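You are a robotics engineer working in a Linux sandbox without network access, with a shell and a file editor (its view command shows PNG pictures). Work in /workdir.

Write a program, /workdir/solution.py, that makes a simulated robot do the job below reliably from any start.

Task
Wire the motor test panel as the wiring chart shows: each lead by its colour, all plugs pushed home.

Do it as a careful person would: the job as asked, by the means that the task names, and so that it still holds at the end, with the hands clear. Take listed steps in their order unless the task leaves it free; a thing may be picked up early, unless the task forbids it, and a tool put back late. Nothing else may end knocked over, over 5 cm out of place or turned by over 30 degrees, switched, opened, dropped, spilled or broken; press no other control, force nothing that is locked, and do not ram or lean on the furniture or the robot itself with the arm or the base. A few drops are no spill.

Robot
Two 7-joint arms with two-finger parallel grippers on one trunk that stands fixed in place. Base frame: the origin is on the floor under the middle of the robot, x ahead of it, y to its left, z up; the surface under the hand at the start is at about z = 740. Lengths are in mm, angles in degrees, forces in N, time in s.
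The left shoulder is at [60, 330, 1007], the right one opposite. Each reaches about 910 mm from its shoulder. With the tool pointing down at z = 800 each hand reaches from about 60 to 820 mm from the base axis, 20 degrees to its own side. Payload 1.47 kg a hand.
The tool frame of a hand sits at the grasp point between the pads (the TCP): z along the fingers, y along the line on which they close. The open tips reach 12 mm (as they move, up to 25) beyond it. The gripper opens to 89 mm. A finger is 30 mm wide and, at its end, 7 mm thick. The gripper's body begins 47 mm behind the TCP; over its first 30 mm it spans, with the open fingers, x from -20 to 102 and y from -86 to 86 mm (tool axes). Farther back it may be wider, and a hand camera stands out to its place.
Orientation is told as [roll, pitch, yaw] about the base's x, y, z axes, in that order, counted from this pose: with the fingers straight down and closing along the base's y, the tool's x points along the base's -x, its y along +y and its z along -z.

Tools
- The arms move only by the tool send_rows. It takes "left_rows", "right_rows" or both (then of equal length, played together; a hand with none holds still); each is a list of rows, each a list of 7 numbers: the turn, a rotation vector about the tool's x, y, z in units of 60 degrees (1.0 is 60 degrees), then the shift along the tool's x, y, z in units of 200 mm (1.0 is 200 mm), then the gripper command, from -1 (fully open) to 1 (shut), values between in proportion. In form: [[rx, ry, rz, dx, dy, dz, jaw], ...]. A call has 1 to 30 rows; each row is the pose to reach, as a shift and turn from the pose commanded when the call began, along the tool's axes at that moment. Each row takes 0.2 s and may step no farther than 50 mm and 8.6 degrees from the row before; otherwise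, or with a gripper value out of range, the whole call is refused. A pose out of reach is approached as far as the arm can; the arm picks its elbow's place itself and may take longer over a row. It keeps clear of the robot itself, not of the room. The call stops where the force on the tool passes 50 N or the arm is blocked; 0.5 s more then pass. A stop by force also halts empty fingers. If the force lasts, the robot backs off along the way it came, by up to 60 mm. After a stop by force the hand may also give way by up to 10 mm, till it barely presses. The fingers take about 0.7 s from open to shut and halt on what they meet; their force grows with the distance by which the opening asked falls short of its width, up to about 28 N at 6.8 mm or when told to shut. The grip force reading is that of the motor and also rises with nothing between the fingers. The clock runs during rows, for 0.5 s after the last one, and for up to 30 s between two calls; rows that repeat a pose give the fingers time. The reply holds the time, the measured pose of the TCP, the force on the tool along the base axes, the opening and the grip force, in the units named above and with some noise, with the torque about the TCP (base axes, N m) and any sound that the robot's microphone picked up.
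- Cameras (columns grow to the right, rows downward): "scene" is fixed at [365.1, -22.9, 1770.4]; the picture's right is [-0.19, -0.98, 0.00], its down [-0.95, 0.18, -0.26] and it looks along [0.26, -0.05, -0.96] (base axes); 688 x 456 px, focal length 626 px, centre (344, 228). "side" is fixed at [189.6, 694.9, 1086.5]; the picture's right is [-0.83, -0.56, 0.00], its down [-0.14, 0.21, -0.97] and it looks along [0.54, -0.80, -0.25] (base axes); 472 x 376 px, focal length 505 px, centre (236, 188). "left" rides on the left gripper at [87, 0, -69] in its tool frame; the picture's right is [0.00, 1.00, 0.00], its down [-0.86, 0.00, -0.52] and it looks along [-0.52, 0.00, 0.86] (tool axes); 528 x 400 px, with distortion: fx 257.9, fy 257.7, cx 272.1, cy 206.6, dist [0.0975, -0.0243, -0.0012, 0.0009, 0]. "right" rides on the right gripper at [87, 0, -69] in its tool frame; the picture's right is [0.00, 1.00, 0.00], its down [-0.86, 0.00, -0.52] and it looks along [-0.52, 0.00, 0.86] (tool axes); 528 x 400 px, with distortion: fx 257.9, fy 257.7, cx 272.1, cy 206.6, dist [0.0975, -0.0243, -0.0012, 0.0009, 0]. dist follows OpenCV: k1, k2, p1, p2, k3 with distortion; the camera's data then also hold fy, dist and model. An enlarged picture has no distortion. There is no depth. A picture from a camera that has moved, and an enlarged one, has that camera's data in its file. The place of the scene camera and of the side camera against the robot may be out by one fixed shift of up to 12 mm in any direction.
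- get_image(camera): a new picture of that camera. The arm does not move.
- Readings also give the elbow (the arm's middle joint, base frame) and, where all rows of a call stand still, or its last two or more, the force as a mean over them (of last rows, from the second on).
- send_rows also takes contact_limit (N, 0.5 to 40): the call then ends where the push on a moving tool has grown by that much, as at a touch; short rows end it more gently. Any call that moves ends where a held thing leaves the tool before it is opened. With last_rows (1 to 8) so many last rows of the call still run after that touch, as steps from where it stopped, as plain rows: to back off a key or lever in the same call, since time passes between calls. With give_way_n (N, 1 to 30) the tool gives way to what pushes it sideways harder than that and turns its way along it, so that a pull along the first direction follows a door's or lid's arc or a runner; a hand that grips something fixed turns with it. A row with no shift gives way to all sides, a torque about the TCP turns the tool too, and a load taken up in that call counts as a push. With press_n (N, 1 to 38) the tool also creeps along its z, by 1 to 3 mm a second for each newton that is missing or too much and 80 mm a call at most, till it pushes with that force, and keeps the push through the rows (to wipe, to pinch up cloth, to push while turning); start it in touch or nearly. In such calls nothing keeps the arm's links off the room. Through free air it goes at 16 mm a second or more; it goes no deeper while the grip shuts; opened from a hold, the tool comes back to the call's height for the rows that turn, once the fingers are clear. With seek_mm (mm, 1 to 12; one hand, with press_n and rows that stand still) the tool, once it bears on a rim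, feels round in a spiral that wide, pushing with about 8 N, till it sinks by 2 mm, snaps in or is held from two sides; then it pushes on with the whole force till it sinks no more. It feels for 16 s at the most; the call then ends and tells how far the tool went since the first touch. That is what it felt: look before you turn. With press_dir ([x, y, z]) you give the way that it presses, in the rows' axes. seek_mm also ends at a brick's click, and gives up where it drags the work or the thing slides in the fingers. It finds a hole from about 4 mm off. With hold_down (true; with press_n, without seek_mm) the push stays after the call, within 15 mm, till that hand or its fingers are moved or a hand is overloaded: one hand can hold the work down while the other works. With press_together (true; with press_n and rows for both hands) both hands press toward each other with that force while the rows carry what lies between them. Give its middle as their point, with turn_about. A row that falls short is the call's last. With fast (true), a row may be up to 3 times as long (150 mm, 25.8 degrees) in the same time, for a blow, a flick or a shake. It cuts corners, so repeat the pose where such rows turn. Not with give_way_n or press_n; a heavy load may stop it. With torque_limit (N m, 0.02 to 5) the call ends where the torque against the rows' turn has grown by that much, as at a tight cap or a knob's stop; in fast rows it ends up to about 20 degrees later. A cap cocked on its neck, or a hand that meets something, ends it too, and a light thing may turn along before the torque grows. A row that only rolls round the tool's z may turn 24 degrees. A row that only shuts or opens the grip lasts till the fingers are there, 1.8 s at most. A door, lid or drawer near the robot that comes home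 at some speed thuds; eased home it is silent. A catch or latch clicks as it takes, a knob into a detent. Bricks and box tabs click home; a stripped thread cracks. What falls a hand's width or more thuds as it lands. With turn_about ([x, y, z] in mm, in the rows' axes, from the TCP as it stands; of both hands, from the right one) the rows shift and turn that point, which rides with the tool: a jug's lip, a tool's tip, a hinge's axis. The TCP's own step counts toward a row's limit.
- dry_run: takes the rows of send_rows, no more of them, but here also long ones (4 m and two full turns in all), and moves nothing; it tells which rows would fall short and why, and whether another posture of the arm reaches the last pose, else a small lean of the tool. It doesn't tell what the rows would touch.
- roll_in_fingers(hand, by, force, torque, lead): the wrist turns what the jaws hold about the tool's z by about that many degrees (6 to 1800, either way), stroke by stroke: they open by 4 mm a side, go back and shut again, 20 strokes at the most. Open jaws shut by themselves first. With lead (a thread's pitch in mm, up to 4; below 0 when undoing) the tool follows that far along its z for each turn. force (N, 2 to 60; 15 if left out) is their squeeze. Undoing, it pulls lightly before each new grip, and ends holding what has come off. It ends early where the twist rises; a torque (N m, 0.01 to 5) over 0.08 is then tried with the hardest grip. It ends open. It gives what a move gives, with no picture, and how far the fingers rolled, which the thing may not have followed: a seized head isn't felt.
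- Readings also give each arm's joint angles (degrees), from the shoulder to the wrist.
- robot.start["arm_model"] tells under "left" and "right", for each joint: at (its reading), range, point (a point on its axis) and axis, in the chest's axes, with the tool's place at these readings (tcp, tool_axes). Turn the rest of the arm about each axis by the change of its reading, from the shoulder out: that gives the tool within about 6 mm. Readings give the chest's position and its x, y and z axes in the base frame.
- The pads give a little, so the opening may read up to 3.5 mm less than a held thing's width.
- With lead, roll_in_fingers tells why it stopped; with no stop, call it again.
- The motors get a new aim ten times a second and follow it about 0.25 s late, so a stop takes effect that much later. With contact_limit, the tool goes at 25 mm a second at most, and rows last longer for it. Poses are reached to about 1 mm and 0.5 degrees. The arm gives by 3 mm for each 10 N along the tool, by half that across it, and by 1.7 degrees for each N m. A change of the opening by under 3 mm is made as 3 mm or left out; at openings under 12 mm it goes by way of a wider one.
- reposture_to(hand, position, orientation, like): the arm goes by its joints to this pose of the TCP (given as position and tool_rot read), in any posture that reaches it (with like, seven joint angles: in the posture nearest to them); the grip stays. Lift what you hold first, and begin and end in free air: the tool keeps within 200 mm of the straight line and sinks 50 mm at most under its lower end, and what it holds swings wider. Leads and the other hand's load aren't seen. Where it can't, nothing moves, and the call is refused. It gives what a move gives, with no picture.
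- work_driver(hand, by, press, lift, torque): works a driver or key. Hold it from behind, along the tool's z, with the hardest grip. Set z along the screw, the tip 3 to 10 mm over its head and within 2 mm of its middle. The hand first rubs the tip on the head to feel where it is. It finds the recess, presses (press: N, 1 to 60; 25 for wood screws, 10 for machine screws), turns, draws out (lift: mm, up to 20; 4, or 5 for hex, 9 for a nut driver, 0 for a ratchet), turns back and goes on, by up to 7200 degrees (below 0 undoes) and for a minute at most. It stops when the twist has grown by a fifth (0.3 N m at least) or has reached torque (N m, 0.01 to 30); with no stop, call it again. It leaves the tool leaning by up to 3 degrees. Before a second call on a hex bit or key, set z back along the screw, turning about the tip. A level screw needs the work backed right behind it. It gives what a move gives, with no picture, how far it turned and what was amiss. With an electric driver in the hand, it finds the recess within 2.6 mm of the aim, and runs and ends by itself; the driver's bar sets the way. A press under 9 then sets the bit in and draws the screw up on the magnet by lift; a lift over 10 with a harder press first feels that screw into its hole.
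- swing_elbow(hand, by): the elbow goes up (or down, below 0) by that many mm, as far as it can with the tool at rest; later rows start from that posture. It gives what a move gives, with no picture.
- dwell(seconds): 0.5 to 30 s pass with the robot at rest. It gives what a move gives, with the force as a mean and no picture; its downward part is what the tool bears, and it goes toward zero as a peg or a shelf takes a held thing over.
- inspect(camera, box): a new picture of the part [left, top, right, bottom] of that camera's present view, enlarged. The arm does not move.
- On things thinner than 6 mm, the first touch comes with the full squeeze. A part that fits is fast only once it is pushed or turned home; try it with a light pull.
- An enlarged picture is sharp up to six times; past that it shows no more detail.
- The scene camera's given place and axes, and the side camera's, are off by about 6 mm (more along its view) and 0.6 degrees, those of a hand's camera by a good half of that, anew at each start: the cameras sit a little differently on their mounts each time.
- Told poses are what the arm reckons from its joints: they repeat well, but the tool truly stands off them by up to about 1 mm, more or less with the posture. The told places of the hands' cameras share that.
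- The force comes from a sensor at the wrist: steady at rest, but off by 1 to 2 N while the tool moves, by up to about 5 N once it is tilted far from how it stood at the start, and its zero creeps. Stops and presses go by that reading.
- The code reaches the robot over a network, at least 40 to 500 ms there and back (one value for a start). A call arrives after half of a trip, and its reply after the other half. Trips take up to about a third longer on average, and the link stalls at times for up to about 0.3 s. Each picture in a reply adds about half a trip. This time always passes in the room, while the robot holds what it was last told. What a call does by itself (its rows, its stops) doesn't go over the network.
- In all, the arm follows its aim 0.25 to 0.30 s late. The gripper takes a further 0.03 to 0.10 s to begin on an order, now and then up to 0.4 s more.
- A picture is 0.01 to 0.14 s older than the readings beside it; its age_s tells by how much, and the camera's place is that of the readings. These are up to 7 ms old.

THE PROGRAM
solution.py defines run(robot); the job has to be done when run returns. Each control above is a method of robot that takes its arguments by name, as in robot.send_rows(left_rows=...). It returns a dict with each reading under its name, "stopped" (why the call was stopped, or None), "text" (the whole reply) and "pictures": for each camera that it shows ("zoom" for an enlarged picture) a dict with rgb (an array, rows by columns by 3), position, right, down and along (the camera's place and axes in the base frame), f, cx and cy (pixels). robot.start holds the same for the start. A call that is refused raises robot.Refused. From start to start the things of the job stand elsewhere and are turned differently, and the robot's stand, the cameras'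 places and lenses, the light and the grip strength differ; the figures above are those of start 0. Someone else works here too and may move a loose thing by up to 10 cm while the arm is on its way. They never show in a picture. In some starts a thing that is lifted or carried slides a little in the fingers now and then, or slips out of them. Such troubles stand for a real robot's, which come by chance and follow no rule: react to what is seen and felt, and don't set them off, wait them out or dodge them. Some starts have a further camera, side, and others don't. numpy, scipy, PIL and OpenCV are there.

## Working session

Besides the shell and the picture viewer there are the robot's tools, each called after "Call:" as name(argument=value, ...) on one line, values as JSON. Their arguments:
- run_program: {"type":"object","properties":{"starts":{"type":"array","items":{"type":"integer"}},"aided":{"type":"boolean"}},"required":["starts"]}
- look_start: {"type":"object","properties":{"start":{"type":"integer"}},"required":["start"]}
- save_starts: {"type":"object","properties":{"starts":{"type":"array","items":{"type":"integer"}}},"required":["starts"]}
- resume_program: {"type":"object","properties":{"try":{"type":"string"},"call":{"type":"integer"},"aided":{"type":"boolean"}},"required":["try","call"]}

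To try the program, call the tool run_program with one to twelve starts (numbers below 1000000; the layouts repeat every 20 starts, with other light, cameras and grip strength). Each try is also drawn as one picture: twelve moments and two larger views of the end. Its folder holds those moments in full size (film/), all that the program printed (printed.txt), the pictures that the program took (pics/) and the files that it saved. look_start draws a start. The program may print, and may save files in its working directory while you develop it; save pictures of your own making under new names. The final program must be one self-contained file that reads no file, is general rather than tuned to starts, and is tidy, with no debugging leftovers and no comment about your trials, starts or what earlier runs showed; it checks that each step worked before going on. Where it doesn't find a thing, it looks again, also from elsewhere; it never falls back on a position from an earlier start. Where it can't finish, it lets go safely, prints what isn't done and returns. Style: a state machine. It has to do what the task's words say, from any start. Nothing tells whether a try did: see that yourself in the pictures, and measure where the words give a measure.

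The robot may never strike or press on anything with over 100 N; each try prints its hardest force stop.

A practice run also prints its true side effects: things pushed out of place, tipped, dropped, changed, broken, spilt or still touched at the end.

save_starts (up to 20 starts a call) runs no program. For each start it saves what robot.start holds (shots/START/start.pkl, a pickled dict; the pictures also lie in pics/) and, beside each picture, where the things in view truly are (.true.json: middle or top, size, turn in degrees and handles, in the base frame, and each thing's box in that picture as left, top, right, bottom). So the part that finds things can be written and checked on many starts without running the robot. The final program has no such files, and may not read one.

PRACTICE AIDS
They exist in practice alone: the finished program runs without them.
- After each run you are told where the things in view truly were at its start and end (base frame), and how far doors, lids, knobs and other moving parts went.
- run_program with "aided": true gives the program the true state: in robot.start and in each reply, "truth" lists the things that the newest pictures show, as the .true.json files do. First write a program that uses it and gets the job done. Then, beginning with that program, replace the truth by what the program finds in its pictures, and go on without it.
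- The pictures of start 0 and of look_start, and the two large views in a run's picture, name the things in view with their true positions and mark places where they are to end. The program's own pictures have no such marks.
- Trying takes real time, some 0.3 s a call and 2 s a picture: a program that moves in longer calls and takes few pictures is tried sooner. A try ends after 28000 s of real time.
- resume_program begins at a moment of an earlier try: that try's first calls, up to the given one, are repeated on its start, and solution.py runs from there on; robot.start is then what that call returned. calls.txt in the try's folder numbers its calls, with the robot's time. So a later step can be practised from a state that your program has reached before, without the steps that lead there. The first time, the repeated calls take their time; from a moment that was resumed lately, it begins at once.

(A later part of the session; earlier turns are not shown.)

```bash
cd /workdir && ls && cat mk.sh && wc -l src/*.py && cat src/a_head.py
```

```text
a.out
a.pk
b.out
b.pk
b1.py
b2.py
b3.py
b4.py
c1.py
c2.py
c3.py
c4.py
cal.pk
common.py
e1.py
e2.py
e3.py
e4.py
e5.py
ld.py
lib0.py
mk.sh
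mont.py
p1.py
p2.py
p3.py
p4.py
pics
runs
sh.py
shots
solution.py
src
src_v1
src_v2
start0
t1.py
t2.py
t3.out
t3.py
t4.py
t5.py
t6.py
t7.py
t8.py
t9.py
v
cd /workdir; cat src/[a-c]_*.py src/d_*.py src/[e-w]_*.py src/dev.py > solution.py; python3 -c "import solution"
  117 src/a_head.py
  414 src/b_motion.py
   84 src/c_view.py
   37 src/d_panel.py
   77 src/dev.py
   92 src/e_survey.py
  215 src/f_plugs.py
  419 src/g_plan.py
  573 src/h_job.py
   13 src/x_arm.py
   25 src/x_collect.py
   27 src/x_seat.py
   18 src/x_settle.py
 2111 total
"""Wire the motor test panel as its chart shows.

A state machine.  The hand cameras find the panel and the plugs.  A lying plug is taken with
a leaning hand, so that it stands upright once the hand has swung over; a plug that can't be
taken like that is first laid out on the free bench.  Each plug is then felt into its socket
and pushed till it snaps home.  Lengths are in mm, forces in N, angles in degrees (joint
angles in radians).
"""
from dataclasses import dataclass, field, replace
from enum import Enum, auto

import cv2
import numpy as np
from scipy.optimize import least_squares
from scipy.spatial.transform import Rotation

# The chart: each lead's two sockets.
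WIRING = {
    "red": ("SUPPLY OUT", "FUSE IN"),
    "black": ("SUPPLY IN", "MOTOR OUT"),
    "blue": ("METER IN", "LAMP OUT"),
    "yellow": ("LAMP IN", "FUSE OUT"),
    "green": ("METER OUT", "MOTOR IN"),
}

# The panel, in its own frame: x to the back, y to the left, z = 0 on top of the sockets.
MODULES = {"LAMP": (71.5, 94.0), "SUPPLY": (71.5, 0.0), "METER": (71.5, -94.0),
           "MOTOR": (-28.5, 50.0), "FUSE": (-28.5, -50.0)}
SOCKETS = {f"{name} {pole}": np.array([x - 21.5, y + dy, 0.0])
           for name, (x, y) in MODULES.items() for pole, dy in (("IN", 21.0), ("OUT", -21.0))}
MODULE_HALF, COLLAR_R, COLLAR_H = 42.0, 7.0, 3.0
BOARD_X, BOARD_Y, BOARD_TOP, BENCH_TOP = (-86.0, 126.0), 148.0, -33.0, -45.0
KNOBS = {"LAMP": (12.0, 24.0), "MOTOR": (4.0, 14.0), "FUSE": (10.0, 11.0)}  # radius, top

# The part of the bench that the arms keep to, in the panel's frame.
FRONT_EDGE, RIGHT_WALL, LEFT_CLUTTER = -340.0, -550.0, 410.0

# A lead; stations along a plug are counted from the tip of its pin.
PIN_END, MIDDLE, BODY_END, PLUG_END = 15.5, 29.5, 43.5, 53.5
PIN_R, BODY_R, CORD_R, CORD_LENGTH = 2.0, 6.0, 2.0, 350.0

# The hand, in the tool frame.
PAD_HALF, PAD_TIP, FULL_GAP = 16.0, 24.7, 88.8
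CAMERA_AT = np.array([87.0, 0.0, -69.0])
CAMERA_TILT = 31.0

UP = np.array([0.0, 0.0, 1.0])
HAND_DOWN = np.diag([-1.0, 1.0, -1.0])


def unit(v):
    return v / np.linalg.norm(v, axis=-1, keepdims=True)


def level(heading):
    """The level unit vector with this heading."""
    a = np.radians(heading)
    return np.stack([np.cos(a), np.sin(a), np.zeros_like(a)], -1)


def heading_of(v):
    return float(np.degrees(np.arctan2(v[1], v[0])))


def wrap(angle):
    return (angle + 180.0) % 360.0 - 180.0


def tool_axes(heading, tilt):
    """Tool axes with the camera's side to this heading and the fingers tilted that way."""
    heading, tilt = np.broadcast_arrays(np.asarray(heading, float), np.radians(tilt))
    out, sin, cos = level(heading), np.sin(tilt)[..., None], np.cos(tilt)[..., None]
    x, z = out * cos + UP * sin, out * sin - UP * cos
    return np.stack([x, np.cross(z, x), z], -1)


def turn(vector):
    """The rotation matrix of a rotation vector in degrees."""
    return Rotation.from_rotvec(vector, degrees=True).as_matrix()


def turn_vector(R):
    """The rotation vectors, in radians, of many rotation matrices."""
    sine = (R[:, [2, 0, 1], [1, 2, 0]] - R[:, [1, 2, 0], [2, 0, 1]]) / 2
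    size = np.linalg.norm(sine, axis=1) + 1e-12
    return sine * (np.arctan2(size, (np.trace(R, axis1=1, axis2=2) - 1) / 2) / size)[:, None]


def floats(values):
    return [float(v) for v in values]


class Panel:
    """Where the panel stands."""

    def __init__(self, x, y, z, yaw):
        self.pose = np.array([x, y, z, yaw], float)
        self.origin, self.axes = self.pose[:3], turn([0, 0, yaw])
        self.bench = z + BENCH_TOP

    def to_base(self, points):
        return np.asarray(points, float) @ self.axes.T + self.origin

    def to_own(self, points):
        return (points - self.origin) @ self.axes

    def socket(self, name):
        return self.to_base(SOCKETS[name])

    def top_at(self, point):
        """The height of the surface under a point, in the panel's frame."""
        x, y, _ = self.to_own(point)
        if any(max(abs(x - mx), abs(y - my)) < MODULE_HALF for mx, my in MODULES.values()):
            return -COLLAR_H
        return BOARD_TOP if BOARD_X[0] < x < BOARD_X[1] and abs(y) < BOARD_Y else BENCH_TOP
```

```bash
cd /workdir && cat src/h_job.py
```

```text
# ---------------------------------------------------------------- the job

class State(Enum):
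    SURVEY = auto()
    CHOOSE = auto()
    FIND = auto()
    PLAN = auto()
    TAKE = auto()
    LAY = auto()
    REGRASP = auto()
    CARRY = auto()
    ENTER = auto()
    PUSH = auto()
    SEAT = auto()
    PULL = auto()
    RELEASE = auto()
    LET_GO = auto()
    CHECK = auto()
    FINISH = auto()
    DONE = auto()


LOOKOUTS = [(-100, -250), (-100, 250), (-190, 0), (70, -330), (70, 330), (-10, 0),
            (-200, -380), (-200, 380)]
PROBES = [(0, 0), (2.6, 0), (-2.6, 0), (1.3, 2), (-1.3, -2), (-1.3, 2), (1.3, -2), (5.2, 0),
          (-5.2, 0), (3.9, 2), (-3.9, -2), (3.9, -2), (-3.9, 2)]
PLUG_SEEN = 0.55
SHOULDER = BODY_END - PIN_END + 0.7  # the pads' height on a plug that is home


def note(*words):  # DEV
    print(*words)  # DEV


class Job:
    """The state machine: each state is a method that gives the next state."""

    def __init__(self, robot):
        self.link = Link(robot)
        self.arms = [Arm(self.link, "left"), Arm(self.link, "right")]
        self.arms[0].other, self.arms[1].other = self.arms[::-1]
        self.eyes = {arm: Eye(arm) for arm in self.arms}
        self.panel = self.room = None
        self.filled = set()  # the sockets with a plug in them
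        self.whereabouts = {}  # colour: where a loose plug of it was last seen or expected
        self.rounds = dict.fromkeys(WIRING, 0)  # how often each lead was put off
        self.colour = self.arm = self.course = self.hold = None
        self.overviews, self.plugs = [], []
        self.tries, self.pulls = 0, 0
        self.misses = []  # the places and grasps that failed on the present lead
        self.hole = self.idle_force = self.body_grip = None

    def run(self, state=State.SURVEY):
        while state is not State.DONE:
            dev_state(self, state)  # DEV
            state = getattr(self, state.name.lower())()

    # Helpers

    @property
    def socket(self):
        return self.course.target.socket

    def settle_on(self, panel):
        self.panel, self.room = panel, Room(panel, self.filled)
        for arm in self.arms:
            arm.chain.wall = panel.to_base([0, RIGHT_WALL, 0])[1]

    def use(self, arm):
        """Let one arm work while the other stands aside."""
        arm.other.park(self.room)
        self.arm = arm
        return self.eyes[arm]

    def open_sockets(self, colour):
        return [name for name in WIRING[colour] if name not in self.filled]

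    def anchor(self):
        """Where the cord of the present lead is held by its other plug, if that is in."""
        for name in WIRING[self.colour]:
            if name in self.filled:
                return self.panel.socket(name) + UP * (PLUG_END - PIN_END)
        return None

    def look_over(self, spot):
        """A wide view of the bench about a spot, or None."""
        for arm in self.arms if spot[1] > 0 else self.arms[::-1]:
            eye = self.use(arm)
            if arm.look_at(self.room, spot, 345, slants=(0, 12, 25)):
                if arm.gap < 80:
                    arm.set_gap(FULL_GAP)
                return eye.overview()
        return None

    def flat(self, plug):
        """Whether a plug lies level on the bench."""
        ends = plug.at([PIN_END, BODY_END])[:, 2] - self.panel.bench - BODY_R
        return np.abs(ends).max() < 2.6 and abs(plug.axis[2]) < 0.09

    def by_panel(self, plug):
        return self.room.distance(plug.at([0, MIDDLE, PLUG_END])).min() < 10

    def look_twice(self, guess, baseline):
        """Two enlarged pictures of a plug, with a side step between them."""
        arm, eye = self.arm, self.eyes[self.arm]
        views = [eye.shoot(guess.surround(24))]
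        p, R = arm.pose
        steps = np.outer([1, -1], unit(np.cross(guess.axis, UP))) * baseline + UP * 12
        q, reached = arm.chain.solve(p + steps, R, [arm.joints] * 2, 6)
        hand = np.vstack([body_balls(arm.gap), finger_balls(arm.gap)])
        clear = np.minimum(self.room.ball_room(p + steps, np.array([R, R]), hand),
                           arm.arm_room(self.room, q)) * reached
        if clear.max() > 10:
            arm.shift(steps[clear.argmax()], contact_limit=5)
            views.append(eye.shoot(guess.surround(24)))
        return views, steps[clear.argmax()] * (len(views) - 1)

    def examine(self, guess):
        """A closer look at a spotted plug from where the arm stands."""
        guess = rest_on_panel(guess, self.panel)
        view = self.eyes[self.arm].shoot(guess.surround(22))
        if not self.by_panel(guess):
            return fit_lying(guess, [view], 3, 3, 1)
        plug = fit_lying(guess, [view], 3, 14, 6)
        if plug.score < PLUG_SEEN - 0.15:
            return plug
        views, step = self.look_twice(plug, 70)
        self.arm.shift(-step)
        return fit_lying(plug, views, 2, 16, 11)

    def loose_plugs(self, view):
        """The loose plugs of the present colour in a wide view."""
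        plugs, wanted = [], len(self.open_sockets(self.colour))
        for guess in spot_plugs(view, self.colour, self.panel.bench + BODY_R, 6):
            if len(plugs) == wanted or guess.score < 0.35:
                break
            plug = self.examine(guess)
            note(f"   spot {guess.score:.2f} fit {plug.score:.2f}", dev_plug(self, plug))  # DEV
            if plug.score > PLUG_SEEN and \
                    all(np.linalg.norm(plug.middle - other.middle) > 8 for other in plugs):
                plugs.append(plug)
        return plugs

    def untried(self, plug, grasps):
        """Those grasps that haven't failed yet on a plug where it lies."""
        failed = [grasp for at, grasp in self.misses if np.linalg.norm(at - plug.middle) < 12]
        return [grasp for grasp in grasps
                if not any(grasp.leaning == other.leaning and grasp.station == other.station
                           for other in failed)]

    def holding(self):
        return 9.5 < self.arm.gap < 14.5

    def grip(self, grasp, plug):
        """Go down on a plug from just above it, grip it and lift it; True if it is held."""
        arm = self.arm
        p, R = grasp.pose(plug)
        touched = not arm.move(p - UP * (3 if grasp.leaning else 0), R, step=1.2,
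                               contact_limit=3, rest=0)
        short = arm.pose[0][2] - p[2]
        note(f"   down: touched {touched} short {short:.1f} off {arm.pose[0] - p}")  # DEV
        if short > (2.2 if grasp.leaning else 5):
            return False
        if touched and grasp.leaning:
            plug = Plug(plug.colour, plug.tip + UP * (short + 1.0), plug.axis)
        if touched:
            arm.shift(UP * 0.8)
        arm.set_gap(0)
        self.hold = Hold.of(plug, *arm.pose)
        self.hold.tip[1] = self.hold.axis[1] = 0
        note("   gap", arm.gap)  # DEV
        return 10.3 < arm.gap < (12.9 if grasp.leaning else 14) \
            and arm.shift(UP * LIFT, step=5, contact_limit=7) and self.holding() \
            and self.see_hold()

    def see_hold(self):
        """Measure how the plug sits in the hand; False if it isn't seen there."""
        p, R = self.arm.pose
        guess = self.hold.plug(self.colour, p, R)
        view = self.eyes[self.arm].shoot(guess.surround(14))
        along, side = guess.axis, R[:, 1]
        across = np.cross(along, side)
        plug = fit_plug(guess, [view], [3 * along, side, 0.15 * across], [0.3 * side, across], 13)
        free = fit_plug(guess, [view], [5 * along, side, 3 * across], [9 * side, across], 13)
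        h = Hold.of(free, p, R); note(f"   hold {plug.score:.2f} moved {(plug.tip - guess.tip) @ np.array([along, side, across]).T} free {free.score:.2f} {(free.tip - guess.tip) @ np.array([along, side, across]).T} a{np.degrees(np.arctan2(h.axis[0], h.axis[2])):.0f}", dev_plug(self, plug))  # DEV
        if free.score > plug.score + 0.08:
            plug = free
        if plug.score > 0.35:
            self.hold = Hold.of(plug, p, R)
        return plug.score > 0.35

    def tip(self):
        p, R = self.arm.pose
        return p + R @ self.hold.tip

    def put_tip(self, target):
        for _ in range(3):
            self.arm.shift(target - self.tip(), step=4)
            if np.linalg.norm(target - self.tip()) < 0.45:
                break

    def travel(self, way):
        """Carry along a way, feeling for snags; after one, go back to its start."""
        arm = self.arm
        for k in range(1, len(way.places), 4):
            part = way.part(slice(k, k + 4))
            arm.line_up(part.places, part.axes, part.postures[-1])
            free = arm.trace(part.places, part.axes, contact_limit=7)
            if not self.holding():
                note("   lost it", k, self.link.last["stopped"], arm.gap)  # DEV
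                return False
            if not free or np.linalg.norm(arm.pose[0] - part.places[-1]) > 10:
                note("   travel stopped", k, self.link.last["stopped"], arm.force, arm.pose[0] - part.places[-1])  # DEV
                for back in range(k, 0, -4):
                    part = way.part(np.arange(back - 1, max(back - 5, -1), -1))
                    if not arm.trace(part.places, part.axes, contact_limit=10):
                        break
                return False
        return True

    def pressing(self):
        """The force on the hand since it last stood free."""
        return self.arm.force - self.idle_force

    def unload(self):
        """Ease off till the hand hardly presses any more."""
        for _ in range(6):
            force = self.pressing()
            if np.linalg.norm(force) < 3:
                break
            self.arm.shift(force * [0.3, 0.3, 0.5], step=6)

    def aim(self):
        """Measure plug and socket from one place, and stand the plug upright over the hole."""
        arm = self.arm
        empty = [name for name in SOCKETS if name not in self.filled
                 and np.linalg.norm(SOCKETS[name] - SOCKETS[self.socket]) < 125]
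        frame = np.array([self.panel.socket(name) for name in empty])[:, None] \
            + 16 * level(np.arange(0.0, 360.0, 90.0))
        self.hole, count = sight_socket(self.eyes[arm].shoot(frame), self.panel, self.socket, empty)
        note(f"   hole from {count}: {self.hole - self.panel.socket(self.socket)}")  # DEV
        R = self.hold.turned(arm.pose[1], -UP)
        arm.move(self.hole + UP * 10 - R @ self.hold.tip, R, step=8)

    def feel_collar(self):
        """Find the height of the socket's top by touching its collar beside the hole."""
        arm = self.arm
        for side in np.outer([4.5, -4.5], arm.pose[1][:, 1]):
            arm.shift(self.hole + side + UP * 7 - self.tip(), step=4)
            touched = not arm.shift(-UP * 11, step=1.1, contact_limit=2.5)
            height = self.tip()[2] - self.hole[2]
            note(f"   collar: touched {touched} at {height:.1f} abs {self.tip()[2]:.1f} F {arm.force}")  # DEV
            arm.shift(UP * (3 - min(height, 0)))
            if touched and abs(height) < 2:
                self.hole[2] += height
                return

    def stir(self, radius):
        """Sweep the pin round just over the collar, to push cords off it."""
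        arm = self.arm
        self.put_tip(self.hole + UP * 1.0)
        p, R = arm.pose
        steps = np.arange(1, 28)
        ways = level(heading_of(R[:, 1]) + 30.0 * steps)
        radii = np.interp(steps, [0, 1, 14], [0, 3, radius])
        balls = np.vstack([finger_balls(HELD_GAP), body_balls(HELD_GAP), self.hold.balls()[1:]])
        for _ in range(12):
            places = p + ways * radii[:, None]
            radii[self.room.ball_room(places, np.tile(R, (27, 1, 1)), balls) < 1.5] *= 0.85
        free = arm.trace([*places, p], [R] * 28, contact_limit=5)
        note(f"   stir free {free} radii {radii[-12:].min():.0f}..{radii.max():.0f}")  # DEV

    # States

    def survey(self):
        """Find the panel, and with it how the hand cameras sit."""
        self.settle_on(find_panel([View(p) for p in self.link.last["pictures"].values()])[0])
        sightings = []
        corners = self.panel.to_base([[x, y, 0] for x in (-70, 70) for y in (-135, 135)])
        for arm in self.arms:
            eye = self.use(arm)
            for distance, headings, slants in ((310, (60, 90, 120), (0, 10, 25)),
                                               (225, (150, 180, 210), (50, 40)),
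                                               (270, (-120, -90, -60), (0, 10, 25)),
                                               (270, (0, 30, -30), (-25, -15))):
                if arm.look_at(self.room, self.panel.origin, distance,
                               arm.sign * np.array(headings), slants):
                    view = eye.shoot(corners)
                    sightings.append((view, find_collars(view, self.panel, SOCKETS, 20)))
        panel, mounts, misfit = adjust(self.panel, [s for s in sightings if len(s[1]) > 3])
        note("   panel", panel.pose, mounts, round(misfit, 2), [len(s[1]) for s in sightings])  # DEV
        self.settle_on(panel)
        for arm in self.arms:
            arm.mount = mounts[arm.side]
        for spot in LOOKOUTS[:2]:
            view = self.look_over(self.panel.to_base([*spot, BENCH_TOP]))
            for colour in WIRING if view else ():
                for plug in spot_plugs(view, colour, self.panel.bench + BODY_R, 1):
                    if plug.score > getattr(self.whereabouts.get(colour), "score", 0.45):
                        self.whereabouts[colour] = plug
        return State.CHOOSE

    def choose(self):
        """Take up the next plug: the present lead's other one, or a new lead's first."""
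        colours = [c for c in WIRING if self.open_sockets(c) and self.rounds[c] < 2]
        if not colours:
            return State.CHECK
        self.colour = min(colours, key=lambda c: (self.rounds[c], len(self.open_sockets(c))))
        self.tries, self.misses = 0, []
        return State.FIND

    def find(self):
        """Look for the lead's loose plugs, first where one was last seen."""
        self.tries += 1
        spots = [self.panel.to_base([x, y, BENCH_TOP]) for x, y in LOOKOUTS]
        if self.colour in self.whereabouts:
            last = self.whereabouts[self.colour].at(PLUG_END)
            spots.sort(key=lambda spot: np.linalg.norm(spot - last))
            spots.insert(0, np.array([*last[:2], self.panel.bench]))
        self.overviews = []
        for spot in spots if self.tries <= 7 else ():
            view = self.look_over(spot)
            self.overviews += [view] if view else []
            self.plugs = self.loose_plugs(view) if view else []
            if self.plugs:
                return State.PLAN
        self.rounds[self.colour] += 1
        return State.CHOOSE

    def plan(self):
        """Choose a plug, an arm and a grasp: straight to a socket, or to a better place."""
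        clutter, anchor = clutter_map(self.overviews), self.anchor()
        targets = [Target(name, cost=12) for name in self.open_sockets(self.colour)]
        if anchor is None:
            targets = hoist_targets(self.arms, self.room, self.plugs[0], clutter)[:3] + targets
        best = None
        for target in targets:
            for plug in self.plugs:
                if not best or best.way.cost > target.cost + 2:
                    grasps = self.untried(plug, LEANING) if self.flat(plug) else []
                    best = cheapest([best, plan_insertion(self.arms, self.room, plug, target, grasps)])
        for target in targets:
            for plug in self.plugs:
                if not best or best.way.cost > target.cost + 6.5:
                    plan = plan_laying(self.arms, self.room, plug, target, anchor, clutter,
                                       self.untried(plug, FROM_ABOVE))
                    if plan:
                        plan.way.cost += 2
                    best = cheapest([best, plan])
        if not best:
            return State.FIND
        self.course, self.whereabouts[self.colour] = best, best.plug
        c = best; note("   plan", c.arm.side, c.grasp, f"cost {c.way.cost:.1f} ({c.target.cost:.1f})", c.plug.middle, round(heading_of(c.plug.axis)), "->", c.place and (c.place.middle, round(heading_of(c.place.axis)), bool(c.regrasp)), c.target.socket, c.target.landing and (c.target.landing.middle, round(heading_of(c.target.landing.axis))))  # DEV
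        return State.TAKE

    def take(self):
        """Go over the plug, look again, go down on it, grip it and lift it."""
        course = self.course
        arm, grasp, way = course.arm, course.grasp, course.way
        self.use(arm)
        arm.set_gap(grasp.gap)
        _, route = arm.route(self.room, way.postures[:1], np.zeros(1))
        if not route or not arm.follow(route, way.places[0], way.axes[0]):
            note("   no route")  # DEV
            arm.park(self.room)
            return State.FIND
        views, _ = self.look_twice(course.plug, 30)
        plug = fit_lying(course.plug, views, 3, 8, 5)
        note(f"   refit {plug.score:.2f} moved {plug.middle - course.plug.middle} flat {self.flat(plug)}", dev_plug(self, plug))  # DEV
        if plug.score < PLUG_SEEN - 0.1:
            return State.FIND
        if self.flat(plug):
            plug = plug.levelled()
        if np.linalg.norm(plug.tip - course.plug.tip) > 15 or not grasp.fits(self.room, plug) \
                or (grasp.leaning and not self.flat(plug)):
            self.tries += 1
            self.plugs = [plug]
            return State.PLAN if self.tries <= 7 else State.FIND
        p, R = grasp.pose(plug)
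        arm.move(p + UP * 25, R)
        if arm.move(p + UP * 7, R, contact_limit=4, step=4, rest=0) and self.grip(grasp, plug):
            return State.LAY if course.place else State.CARRY
        self.misses.append((plug.middle, grasp))
        return State.LET_GO

    def lay(self):
        """Lay the held plug at the chosen place, with its cord trailing."""
        arm, course = self.arm, self.course
        if not self.travel(course.way):
            self.misses.append((course.plug.middle, course.grasp))
            return State.LET_GO
        p, R = laying_pose(course.grasp, self.hold, course.place)
        if arm.move(p + UP * 7, R, step=5, contact_limit=5, rest=0):
            arm.move(p - UP * 3, R, step=1.5, contact_limit=2.5, rest=0)
        self.whereabouts[self.colour] = course.place
        short = arm.pose[0][2] - p[2]
        note(f"   laid: short {short:.1f}")  # DEV
        if course.regrasp and short < 4 and self.holding():
            return State.REGRASP
        return State.LET_GO

    def regrasp(self):
        """With the plug loose between the fingers, swing over to the leaning grasp."""
        arm, grasp = self.arm, self.course.regrasp
        plug = self.hold.plug(self.colour, *arm.pose).levelled()
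        arm.set_gap(CAGE_GAP)
        p, R = grasp.pose(plug)
        free = arm.trace(*swing_poses(*arm.pose, p + UP * 1.5, R), contact_limit=4)
        if not free:
            arm.shift(UP * 4)
            free = arm.trace(*swing_poses(*arm.pose, p + UP * 5, R), contact_limit=5)
        seen = fit_plug(plug, [self.eyes[arm].shoot(plug.surround(16))],
                        [5 * plug.axis, 2 * R[:, 1]], [8 * UP], 13)
        note(f"   swung: free {free} {seen.score:.2f} moved {(seen.tip - plug.tip) @ np.array([plug.axis, R[:, 1]]).T}", dev_plug(self, seen))  # DEV
        if not free or seen.score < 0.35:
            return State.LET_GO
        plug.tip = plug.tip + plug.axis * ((seen.middle - plug.middle) @ plug.axis)
        arm.shift((grasp.pose(plug)[0] - arm.pose[0]) * [1, 1, 0] + UP, step=3, contact_limit=4)
        if self.grip(grasp, plug):
            return State.CARRY
        self.misses.append((plug.middle, grasp))
        return State.LET_GO

    def carry(self):
        """Swing the held plug upright and bring it over its socket."""
        arm, target = self.arm, self.course.target
        way = best_carry(arm, self.room, self.hold, *arm.pose, arm.joints[None], np.zeros(1),
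                         target.goals(self.room, self.hold))
        note("   carry", way and f"cost {way.cost:.1f} to heading {heading_of(way.axes[-1][:, 1]) + 90:.0f} top {way.places[:, 2].max():.0f}")  # DEV
        if not way or not self.travel(way):
            return State.LET_GO
        self.whereabouts[self.colour] = target.landing or self.course.plug
        self.pulls = 0
        return State.ENTER

    def enter(self):
        """Feel the pin into the hole: where aimed, else at points round about."""
        arm = self.arm
        if not self.see_hold():
            return State.LET_GO
        self.aim()
        self.feel_collar()
        self.stir(11 + 9 * self.pulls)
        out, side = unit(arm.pose[1][:, 0] * [1, 1, 0]), arm.pose[1][:, 1]
        for a, b in PROBES:
            self.put_tip(self.hole + a * out + b * side + UP * 2)
            self.idle_force = arm.force
            arm.shift(-UP * 5, step=1.25, contact_limit=4)
            for _ in range(5):
                force = self.pressing()
                note(f"   probe {a} {b}: at {self.tip() - self.hole} F {force}")  # DEV
                if self.hole[2] - self.tip()[2] > 4.6:
                    return State.PUSH
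                if force[2] > 7:
                    break
                arm.shift([*0.3 * force[:2], -np.clip((8.5 - force[2]) * 0.7, 1, 3)], step=4)
            self.eyes[arm].shoot(self.hole + 14 * np.vstack([np.eye(3), -np.eye(3)]))  # DEV
            self.unload()
            arm.shift(UP * (self.hole[2] + 2 - self.tip()[2]))
            if not self.holding():
                break
        return State.LET_GO

    def push(self):
        """Push the plug most of the way in, yielding sideways so that the pin doesn't jam."""
        self.link.heard = ""
        for _ in range(25):
            force, depth = self.pressing(), self.hole[2] - self.tip()[2]
            if force[2] > 19 or depth > 11.5:
                break
            self.arm.shift([*0.35 * force[:2], -3])
        note(f"   push {depth:.1f} F {force} {self.link.heard}")  # DEV
        self.unload()
        return State.SEAT

    def seat(self):
        """Take the plug by its neck and press on its shoulder, then see that it stays down."""
        arm = self.arm
        self.body_grip = arm.pose[0] - self.tip() * UP

        def height():
            p, R = arm.pose
            return (p + R @ FRONT_CORNER)[2] - self.hole[2] - SHOULDER

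        p, R = arm.pose
        arm.set_gap(RELEASE_GAP)
        arm.shift(self.tip() + UP * (BODY_END + 5) - R @ FRONT_CORNER - p, step=5)
        for _ in range(3):
            self.idle_force = arm.force
            arm.set_gap(0)
            note(f"   neck gap {arm.gap} at {height():.1f}")  # DEV
            if arm.gap < 10:
                break
            arm.set_gap(RELEASE_GAP)
            arm.shift(UP * 4)
        for _ in range(30):
            force = self.pressing()
            if force[2] > (25 if height() < 1.2 else 37) or height() < -4:
                break
            arm.shift([*0.35 * force[:2], -3.5 if force[2] < 22 else -2.5], step=2)
        pressed = height()
        self.unload()
        proud = height()
        note(f"   seat: pressed {pressed:.1f} F {force} eased {proud:.1f} {self.link.heard} gap {arm.gap}")  # DEV
        if proud > 1.8 and self.pulls < 3:
            self.eyes[arm].shoot(self.hole + 22 * np.vstack([np.eye(3), -np.eye(3)]))  # DEV
            self.body_grip = self.body_grip + UP * (self.hole[2] - PIN_END + proud)
            return State.PULL
        return State.RELEASE

    def pull(self):
        """Draw a plug that won't stay home out again, to clear its socket once more."""
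        arm = self.arm
        self.pulls += 1
        arm.set_gap(RELEASE_GAP)
        arm.move(self.body_grip, step=4, contact_limit=5)
        self.idle_force = arm.force
        arm.set_gap(0)
        for _ in range(30):
            force = self.pressing()
            note(f"   pull {self.tip()[2] - self.hole[2]:.1f} F {force} gap {arm.gap}")  # DEV
            if self.tip()[2] > self.hole[2] + 12 or not self.holding():
                break
            arm.shift([*0.35 * force[:2], 3.5])
        if not self.holding():
            return State.RELEASE
        arm.shift(self.hole + UP * HOVER - self.tip(), step=5, contact_limit=5)
        return State.ENTER

    def release(self):
        """Let go of the plug and draw back."""
        arm = self.arm
        arm.set_gap(RELEASE_GAP)
        back = -arm.pose[1][:, 2]
        free = arm.shift(25 * back, step=5, contact_limit=4)
        guess = Plug(self.colour, self.hole - UP * PIN_END, -UP)
        self.eyes[arm].shoot(guess.surround(20))  # DEV
        free = free and arm.shift(45 * back + 75 * UP, step=5, contact_limit=4)
        note(f"   released free {free}", dev_plug(self, guess))  # DEV
        self.link.robot.get_image(camera="scene")  # DEV
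        self.filled.add(self.socket)
        self.settle_on(self.panel)
        return State.CHOOSE

    def let_go(self):
        """Set down whatever the hand holds, open it and draw back."""
        arm = self.arm
        if self.holding():
            arm.shift(-UP * max(self.tip()[2] - self.panel.bench - 3, 1), step=4, contact_limit=2.5)
            self.whereabouts[self.colour] = self.hold.plug(self.colour, *arm.pose)
        arm.set_gap(OPEN_GAP)
        arm.shift(-30 * arm.pose[1][:, 2] + 15 * UP, contact_limit=8)
        arm.shift(60 * UP, contact_limit=8)
        return State.FIND

    def check(self):
        return State.FINISH

    def finish(self):
        """Take the hands clear and say what isn't done."""
        for arm in self.arms:
            arm.park(self.room)
        for colour in WIRING:
            for name in self.open_sockets(colour):
                print(f"Not done: the {colour} lead is not plugged into {name}.")
        return State.DONE


def run(robot):
    return dev_run(robot)  # DEV
    Job(robot).run()
```

```bash
cd /workdir && cat src/g_plan.py
```

```text
# ---------------------------------------------------------------- planning

OPEN_GAP, HELD_GAP, RELEASE_GAP = 26.0, 12.0, 23.0
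LIFT, HOVER, HOIST, TRAIL = 45.0, 26.0, 400.0, 45.0
REAR_CORNER, FRONT_CORNER = np.array([[-PAD_HALF, 0, PAD_TIP], [PAD_HALF, 0, PAD_TIP]])
STARTED = 11.5  # how deep the pin is pushed before the hand moves up to the plug's neck


@dataclass
class Hold:
    """How a plug sits in the hand: the tip of its pin and its axis, in the tool frame."""
    tip: np.ndarray
    axis: np.ndarray

    @classmethod
    def of(cls, plug, p, R):
        return cls((plug.tip - p) @ R, plug.axis @ R)

    def plug(self, colour, p, R):
        return Plug(colour, p + R @ self.tip, R @ self.axis)

    def balls(self):
        stations = np.array([3.0, 20, 38, 52])[:, None]
        return np.column_stack([self.tip - stations * self.axis, [3, 7, 7, 5]])

    def turned(self, R, way):
        """Tool axes near R with which the pin points that way."""
        return Rotation.from_rotvec(np.cross(R @ self.axis, way)).as_matrix() @ R

    def upright(self, headings):
        """Tool axes that stand the plug on its pin, with the camera to these headings."""
        tilt = np.degrees(np.arctan2(self.axis[0], self.axis[2]))
        return self.turned(tool_axes(headings, -tilt), -UP)


@dataclass(frozen=True)
class Grasp:
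    """A way to take a plug: leaning by an angle to its axis, or from above (90) at a station."""
    angle: float
    station: float = MIDDLE
    flipped: bool = False
    gap: float = OPEN_GAP
    cost: float = 0.0

    @property
    def leaning(self):
        return self.angle < 90

    def pose(self, plug):
        side = unit(np.cross(UP, plug.axis))
        frame = np.column_stack([plug.axis, side, np.cross(plug.axis, side)])
        R = frame @ tool_axes(180 * self.flipped, 90 - self.angle)
        if not self.leaning:
            return plug.at(self.station) - 1.8 * frame[:, 2] - R[:, 2] * PAD_TIP, R
        station = max(36.5, STARTED + 1.5 + 2 * PAD_HALF * np.sin(np.radians(self.angle)))
        return plug.at(station) - 5.2 * frame[:, 2] - R @ REAR_CORNER, R

    def fits(self, room, plug):
        """Whether the open hand has room there and on its way down."""
        p, R = self.pose(plug)
        p, R = p + np.outer([0, 15, LIFT], UP), np.tile(R, (3, 1, 1))
        return room.ball_room(p, R, finger_balls(self.gap), bench=False).min() > 0.7 \
            and room.ball_room(p, R, body_balls(self.gap)).min() > 5


LEANING = [Grasp(angle, gap=gap, cost=cost + (OPEN_GAP - gap) / 4)
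           for gap in (OPEN_GAP, 20) for angle, cost in ((35, 0), (45, 0.3), (55, 0.8))]
FROM_ABOVE = [Grasp(90, station, flipped, gap, cost + 2 * flipped + (OPEN_GAP - gap) / 8)
              for station, cost in ((MIDDLE, 0), (40, 0.5), (19, 0.6), (50, 1.5), (8, 2))
              for flipped in (False, True) for gap in (OPEN_GAP, 19)]


@dataclass
class Goals:
    """Tool poses at which a carry may end, and their costs.

    The cord may be hoisted over a point on the way; it ends up running toward its tether."""
    places: np.ndarray
    axes: np.ndarray
    costs: np.ndarray
    over: np.ndarray = None
    tether: np.ndarray = None

    @classmethod
    def single(cls, p, R):
        return cls(p[None], R[None], np.zeros(1))

    def within_reach(self, arm):
        near = in_reach(arm, self.places, self.axes)
        return replace(self, places=self.places[near], axes=self.axes[near], costs=self.costs[near])

    def wrapping(self, places, axes):
        """The costs of carries for bringing the hand between the plug and its tether."""
        if self.tether is None:
            return 0.0
        late = slice(places.shape[1] * (1 if self.over is None else 3) // 4, None)
        toward = (self.tether - places[:, late]) * [1, 1, 0]
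        facing = ramp((unit(toward) * axes[:, late, :, 0]).sum(-1), -0.1, 0.7)
        taut = 1 + 5 * ramp(np.linalg.norm(toward, axis=-1), 90, 220)
        return (facing * (taut if self.over is None else 2.5)).max(1)


@dataclass
class Target:
    """A socket to fill, and where the lead's other plug is seated or is to land."""
    socket: str
    anchor: np.ndarray = None
    landing: Plug = None
    cost: float = 0.0

    def goals(self, room, hold):
        """Hand poses over the socket from which a held plug can be pushed home."""
        R, hole = hold.upright(np.arange(0.0, 360.0, 15.0)), room.panel.socket(self.socket)
        started = hole - UP * (STARTED + 1.5) - R @ hold.tip
        seated = hole + UP * (BODY_END - PIN_END) - R @ FRONT_CORNER
        body, fingers = body_balls(RELEASE_GAP), finger_balls(RELEASE_GAP)
        clear = np.min([room.ball_room(p, R, body)
                        for p in (started, seated, seated - 60 * R[..., 2])], axis=0)
        snug = room.ball_room(started + 3 * UP, R, fingers)
        costs = np.maximum(0, 25 - clear) / 12 + np.maximum(0, 4 - snug) / 3 \
            + room.among_cords(started, R, body) / 15 + self.cost
        good = (clear > 6) & (snug > 1)
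        hover = max(HOVER, 80 - (hold.tip - CAMERA_AT) @ hold.axis)  # to see the hole from above
        over = self.landing and self.landing.middle + UP * HOIST
        return Goals((hole + UP * hover - R @ hold.tip)[good], R[good], costs[good], over,
                     over if self.landing else self.anchor)


@dataclass
class Way:
    """A planned carry: the tool's poses and the arm's postures along it."""
    places: np.ndarray
    axes: np.ndarray
    postures: np.ndarray
    cost: float

    def part(self, which):
        return Way(self.places[which], self.axes[which], self.postures[which], self.cost)


@dataclass
class Plan:
    """Which arm takes a plug and how; with a place, the plug is laid there first."""
    arm: Arm
    plug: Plug
    grasp: Grasp
    way: Way
    target: Target = None
    place: Plug = None


def cheapest(plans):
    return min((plan for plan in plans if plan), key=lambda plan: plan.way.cost, default=None)


def in_reach(arm, p, R):
    """A quick test of poses: whether the wrist could be within the arm's span."""
    tcp, tool, places, _ = arm.chain.forward(arm.chain.zero)
    elbow_side = tool[0].T @ (places[0, 5] - tcp[0])
    span = np.linalg.norm(p + R[..., 2] * elbow_side[2] - places[0, 0], axis=-1)
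    return (span < 690) & (span > 200)


def ease(s, start, end):
    x = ramp(s, start, end)
    return 0.5 * x + 0.5 * x * x * (3 - 2 * x)


def rear_tracks(first, last, over):
    """Tracks for the rear of a carried plug, each with its share of the turn and its cost."""
    if over is not None:
        s = np.linspace(0, 1, 33)[:, None]
        at = first + ease(s, 0.12, 0.5) * (over - first) + ease(s, 0.58, 0.96) * (last - over)
        at[:, 2:] = first[2] + ease(s, 0, 0.36) * (over[2] - first[2]) \
            + ease(s, 0.5, 1) * (last[2] - over[2])
        return [(at, ease(s, *turning), cost)
                for turning, cost in (((0, 0.55), 0.0), ((0.2, 0.6), 0.1), ((0.3, 0.95), 0.8))]
    s, tracks = np.linspace(0, 1, 21)[:, None], []
    for turning, going, cost in (((0, 1), (0, 1), 0.0), ((0, 0.6), (0.3, 1), 0.2),
                                 ((0.3, 1), (0, 0.65), 0.3)):
        for raised in (0.0, 45.0, 85.0):
            at = first + ease(s, going[0], going[1] - 0.12 * (raised > 0)) * (last - first)
            at[:, 2:] = first[2] + ease(s, 0, 0.35) * (last[2] + raised - first[2]) \
                - raised * ease(s, 0.8, 1)
            tracks.append((at, ease(s, *turning), cost + raised / 60))
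    return tracks


def carry_paths(hold, p0, R0, goals):
    """Candidate carries to some goals: their tool places, tool axes and costs."""
    rear = hold.tip - PLUG_END * hold.axis
    places, axes, costs = [], [], []
    for p1, R1, extra in zip(goals.places, goals.axes, goals.costs):
        tracks = rear_tracks(p0 + R0 @ rear, p1 + R1 @ rear, goals.over)
        at, share, cost = (np.array(column) for column in zip(*tracks))
        least = wrap(heading_of(R1[:, 1]) - heading_of(R0[:, 1]))
        for swing in [least] + [least - 360 * np.sign(least)] * (abs(least) > 110):
            tilt = Rotation.from_matrix(turn(-swing * UP) @ R1 @ R0.T).as_rotvec(degrees=True)
            flat = share.reshape(-1, 1)
            R = (turn(flat * swing * UP) @ turn(flat * tilt) @ R0).reshape(len(at), -1, 3, 3)
            places.append(at - R @ rear)
            axes.append(R)
            costs.append(extra + cost + abs(swing) / 300)
    return np.concatenate(places), np.concatenate(axes), np.concatenate(costs)


def best_carry(arm, room, hold, p0, R0, starts, start_costs, goals):
    """The best carry from any of some postures to any of some goals, or None."""
    if not len(goals.places) or not len(starts):
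        return None
    places, axes, costs = carry_paths(hold, p0, R0, goals)
    balls = np.vstack([body_balls(HELD_GAP), finger_balls(HELD_GAP)[::5], hold.balls()])
    p, R = places[:, 2::2].reshape(-1, 3), axes[:, 2::2].reshape(-1, 3, 3)
    clear = room.ball_room(p, R, balls).reshape(len(places), -1).min(1)
    cords = room.among_cords(p, R, balls).reshape(len(places), -1)
    costs = costs + (cords[:, :-1].max(1) + cords.mean(1)) / 18 + np.maximum(0, 20 - clear) / 10 \
        + goals.wrapping(places, axes)
    free = np.flatnonzero(clear > 8)
    free = free[np.argsort(costs[free])[:300 // len(starts)]]
    path, start = (a.ravel() for a in np.meshgrid(free, np.arange(len(starts))))
    cost, track = costs[path] + start_costs[start], starts[start][:, None]
    for k in range(1, places.shape[1]):
        if not len(path):
            return None
        q, reached = arm.chain.solve(places[path, k], axes[path, k], track[:, -1], 5, ease=0.1)
        jump = np.abs(q - track[:, -1]).max(1)
        keep = reached & (jump < 0.55)
        cost = cost + 0.8 * arm.chain.strain(q) / places.shape[1] + 0.6 * jump ** 2
        path, cost, track = path[keep], cost[keep], np.concatenate([track, q[:, None]], 1)[keep]
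    if not len(path):
        return None
    cost = cost + 0.5 * arm.chain.strain(track[:, -1])
    for k in np.argsort(cost)[:40]:
        clear = arm.arm_room(room, track[k, ::2], parked=True)
        if clear[1:].min() > min(30, clear[0] - 3):
            return Way(places[path[k]], axes[path[k]], track[k], float(cost[k]))
    return None


def grasp_postures(arm, room, p, R):
    """A few different postures from which the hand can go down to a grasp, and their costs."""
    _, q, cost = arm.postures(room, p + UP * LIFT, R, parked=True)
    if not len(q):
        return q, cost
    down, reached = arm.chain.solve(p, R, q, 5)
    reached &= arm.arm_room(room, down, parked=True) > 22
    cost = 0.5 * (cost + arm.chain.strain(down)) + 0.1 * np.abs(q - arm.joints).max(1)
    chosen = []
    for k in np.argsort(cost):
        if reached[k] and len(chosen) < 3 and all(np.abs(q[k] - q[c]).max() > 1 for c in chosen):
            chosen.append(k)
    return q[chosen], cost[chosen]


def plan_grasp(arm, room, plug, grasp, goals_for):
    """The best carry after that grasp; goals_for gives the goals for a hold."""
    p, R = grasp.pose(plug)
    if not in_reach(arm, p, R):
        return None
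    hold = Hold.of(plug, p, R)
    goals = goals_for(hold).within_reach(arm)
    if not len(goals.places):
        return None
    starts, costs = grasp_postures(arm, room, p, R)
    way = best_carry(arm, room, hold, p + UP * LIFT, R, starts, costs + grasp.cost, goals)
    return way and Plan(arm, plug, grasp, way)


def plan_insertion(arms, room, plug, target, grasps):
    """A plan that takes a lying plug straight to its socket, or None."""
    best, tried = None, set()
    for grasp in grasps:
        if grasp.angle not in tried and grasp.fits(room, plug) \
                and (not best or best.way.cost > target.cost + grasp.cost + 2):
            tried.add(grasp.angle)
            best = cheapest([best] + [plan_grasp(arm, room, plug, grasp,
                                                 lambda hold: target.goals(room, hold))
                                      for arm in arms])
    if best:
        best.target = target
    return best


def footprint(plugs):
    """Points of the bench that a lying plug and the fingers beside it need."""
    along, across = (a.reshape(-1, 1)
                     for a in np.meshgrid(np.arange(-50, 41, 10), [-22, -11, 0, 11, 22]))
    middles, axes = np.array([(plug.middle, plug.axis) for plug in plugs]).transpose(1, 0, 2)
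    return middles[:, None] + along * axes[:, None] + across * np.cross(UP, axes)[:, None]


def landings(room, plug, socket, clutter):
    """Where a lead hoisted by one plug may land its other, on the way to a socket; best first."""
    panel, targets = room.panel, []
    share = np.linspace(0, 1, 15)[:, None]
    for out in level(np.arange(90.0, 271.0, 10.0)):
        spot = SOCKETS[socket] + out * CORD_LENGTH
        if spot[0] < FRONT_EDGE + 45 or not RIGHT_WALL + 110 < spot[1] < LEFT_CLUTTER - 20:
            continue
        spot = panel.to_base([*spot[:2], BENCH_TOP + BODY_R])
        landing = Plug(plug.colour, spot + MIDDLE * panel.axes @ out, panel.axes @ out)
        flight = room.distance(plug.middle + share * (spot - plug.middle))
        cord = SOCKETS[socket] + out * np.linspace(20, 290, 28)[:, None]
        crossed = sum(np.linalg.norm(cord - SOCKETS[name], axis=1).min() < 22
                      for name in room.filled)
        cost = np.linalg.norm(spot - plug.middle) / 250 + 8 * (flight[2:] < 20).mean() \
            + 8 * clutter(footprint([landed(landing)])).mean() + crossed \
            + 3 * (room.distance(panel.to_base(cord) - 6 * UP) < 0).mean()
        targets.append(Target(socket, landing=landing, cost=cost))
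    return sorted(targets, key=lambda target: target.cost)


def landed(landing):
    """The cord keeps some bend, so a plug comes to lie short of where it touched down."""
    return replace(landing, tip=landing.tip - 40 * landing.axis)


def hoist_targets(arms, room, plug, clutter):
    """Ways to begin a lead: hoisted by one plug, and lowered so that the other lands well."""
    chosen = []
    for first, second in (WIRING[plug.colour], WIRING[plug.colour][::-1]):
        later, targets = Room(room.panel, [*room.filled, first]), []
        for target in landings(room, plug, first, clutter)[:7]:
            if len(targets) >= 2 and target.cost + 0.7 > targets[1].cost:
                break
            onward = plan_insertion(arms, later, landed(target.landing),
                                    Target(second, room.panel.socket(first)), LEANING[:2])
            target.cost += min(0.6 * onward.way.cost, 5) if onward else 5
            targets = sorted([*targets, target], key=lambda target: target.cost)
        chosen += targets[:3]
    return sorted(chosen, key=lambda target: target.cost)


def laying_places(arms, room, plug, anchor, clutter):
    """Places on the bench from which a plug could be taken leaning, the handiest first."""
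    panel = room.panel
    spots = [(x, y, BENCH_TOP + BODY_R) for x in range(-285, 100, 30) for y in range(-420, 361, 30)
             if x < BOARD_X[0] - 40 or abs(y) > BOARD_Y + 40]
    headings = np.tile(np.arange(0.0, 360.0, 22.5), len(spots))
    middle, axis = np.repeat(panel.to_base(spots), 16, axis=0), level(headings)
    p, R = LEANING[1].pose(Plug("", np.array([MIDDLE, 0, 0]), level(0.0)))
    spin = turn(np.outer(headings, UP))
    p, R = middle + spin @ p, spin @ R
    good = np.any([in_reach(arm, p - 50 * R[..., 2], R) for arm in arms], axis=0)
    rear = middle - axis * (PLUG_END - MIDDLE)
    if anchor is not None:
        slack = np.linalg.norm((rear - TRAIL * axis - anchor)[:, :2], axis=1)
        good &= slack < CORD_LENGTH - 120
    for back in (0, 30):  # the cord may draw a released plug back
        good[good] = (room.distance((middle - back * axis)[good]) > 40) \
            & (room.ball_room((p - back * axis)[good], R[good], body_balls(OPEN_GAP), False) > 15)
    middle, axis, rear = middle[good], axis[good], rear[good]
    places = [Plug(plug.colour, at + MIDDLE * way, way) for at, way in zip(middle, axis)]
    if not places:
        return []
    source = plug.at(PLUG_END + 110) if anchor is None else anchor
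    costs = np.linalg.norm(middle - plug.middle, axis=1) / 150 \
        + 9 * clutter(footprint(places)).mean(1) \
        + 1.2 * (1 - (unit(rear - source) * axis).sum(1)) + 0.4 * (1 - axis @ plug.axis) \
        + np.maximum(0, np.linalg.norm(middle - panel.origin, axis=1) - 280) / 90 \
        + np.maximum(0, 300 - middle[:, 0]) / 40
    return [(places[k], costs[k]) for k in np.argsort(costs)]


def laying_pose(grasp, hold, place):
    """The hand's pose that lays a held plug level at a place."""
    R = hold.turned(grasp.pose(place)[1], place.axis)
    return place.tip - R @ hold.tip, R


def laying_approach(grasp, hold, place):
    """Where a carry to a place ends: behind it and above it, so that the cord trails."""
    p, R = laying_pose(grasp, hold, place)
    return p - TRAIL * place.axis + UP * LIFT, R


def plan_laying(arms, room, plug, target, clutter, grasps):
    """A plan that lays a plug where it can be taken to its socket from, or None."""
    grasps = sorted((grasp for grasp in grasps if grasp.fits(room, plug)), key=lambda g: g.cost)
    grasps = [next(g for g in grasps if g.flipped == way) for way in {g.flipped for g in grasps}]
    best, tried, good = None, [], 0
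    for place, cost in laying_places(arms, room, plug, target.anchor, clutter) if grasps else []:
        if good >= 3 or len(tried) > 20 or (best and best.way.cost < cost + target.cost + 2.5):
            break
        if any(place.axis @ other.axis > 0.99 and np.linalg.norm(place.tip - other.tip) < 70
               for other in tried):
            continue
        tried.append(place)
        plan = cheapest(plan_grasp(
            arm, room, plug, grasp,
            lambda hold, grasp=grasp: Goals.single(*laying_approach(grasp, hold, place)))
            for arm in arms for grasp in grasps)
        onward = plan and plan_insertion(arms, room, place, target, LEANING[:3])
        if onward:
            plan.place, plan.target = place, target
            plan.way.cost = cost + onward.way.cost + 0.6 * plan.way.cost
            best, good = cheapest([best, plan]), good + 1
    return best


def plan_plug(arms, room, plugs, targets, clutter, grasps_for):
    """The best plan for any of some plugs: straight to a socket, or else to a better place."""
    best = None
    for target in targets:
        for plug in plugs:
            if not best or best.way.cost > target.cost + 1.5:
                leaning = [grasp for grasp in grasps_for(plug) if grasp.leaning]
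                best = cheapest([best, plan_insertion(arms, room, plug, target, leaning)])
    for target in targets:
        for plug in plugs:
            if not best or best.way.cost > target.cost + 6.5:
                upright = [grasp for grasp in grasps_for(plug) if not grasp.leaning]
                plan = plan_laying(arms, room, plug, target, clutter, upright)
                if plan:
                    plan.way.cost += 3
                best = cheapest([best, plan])
    return best
```

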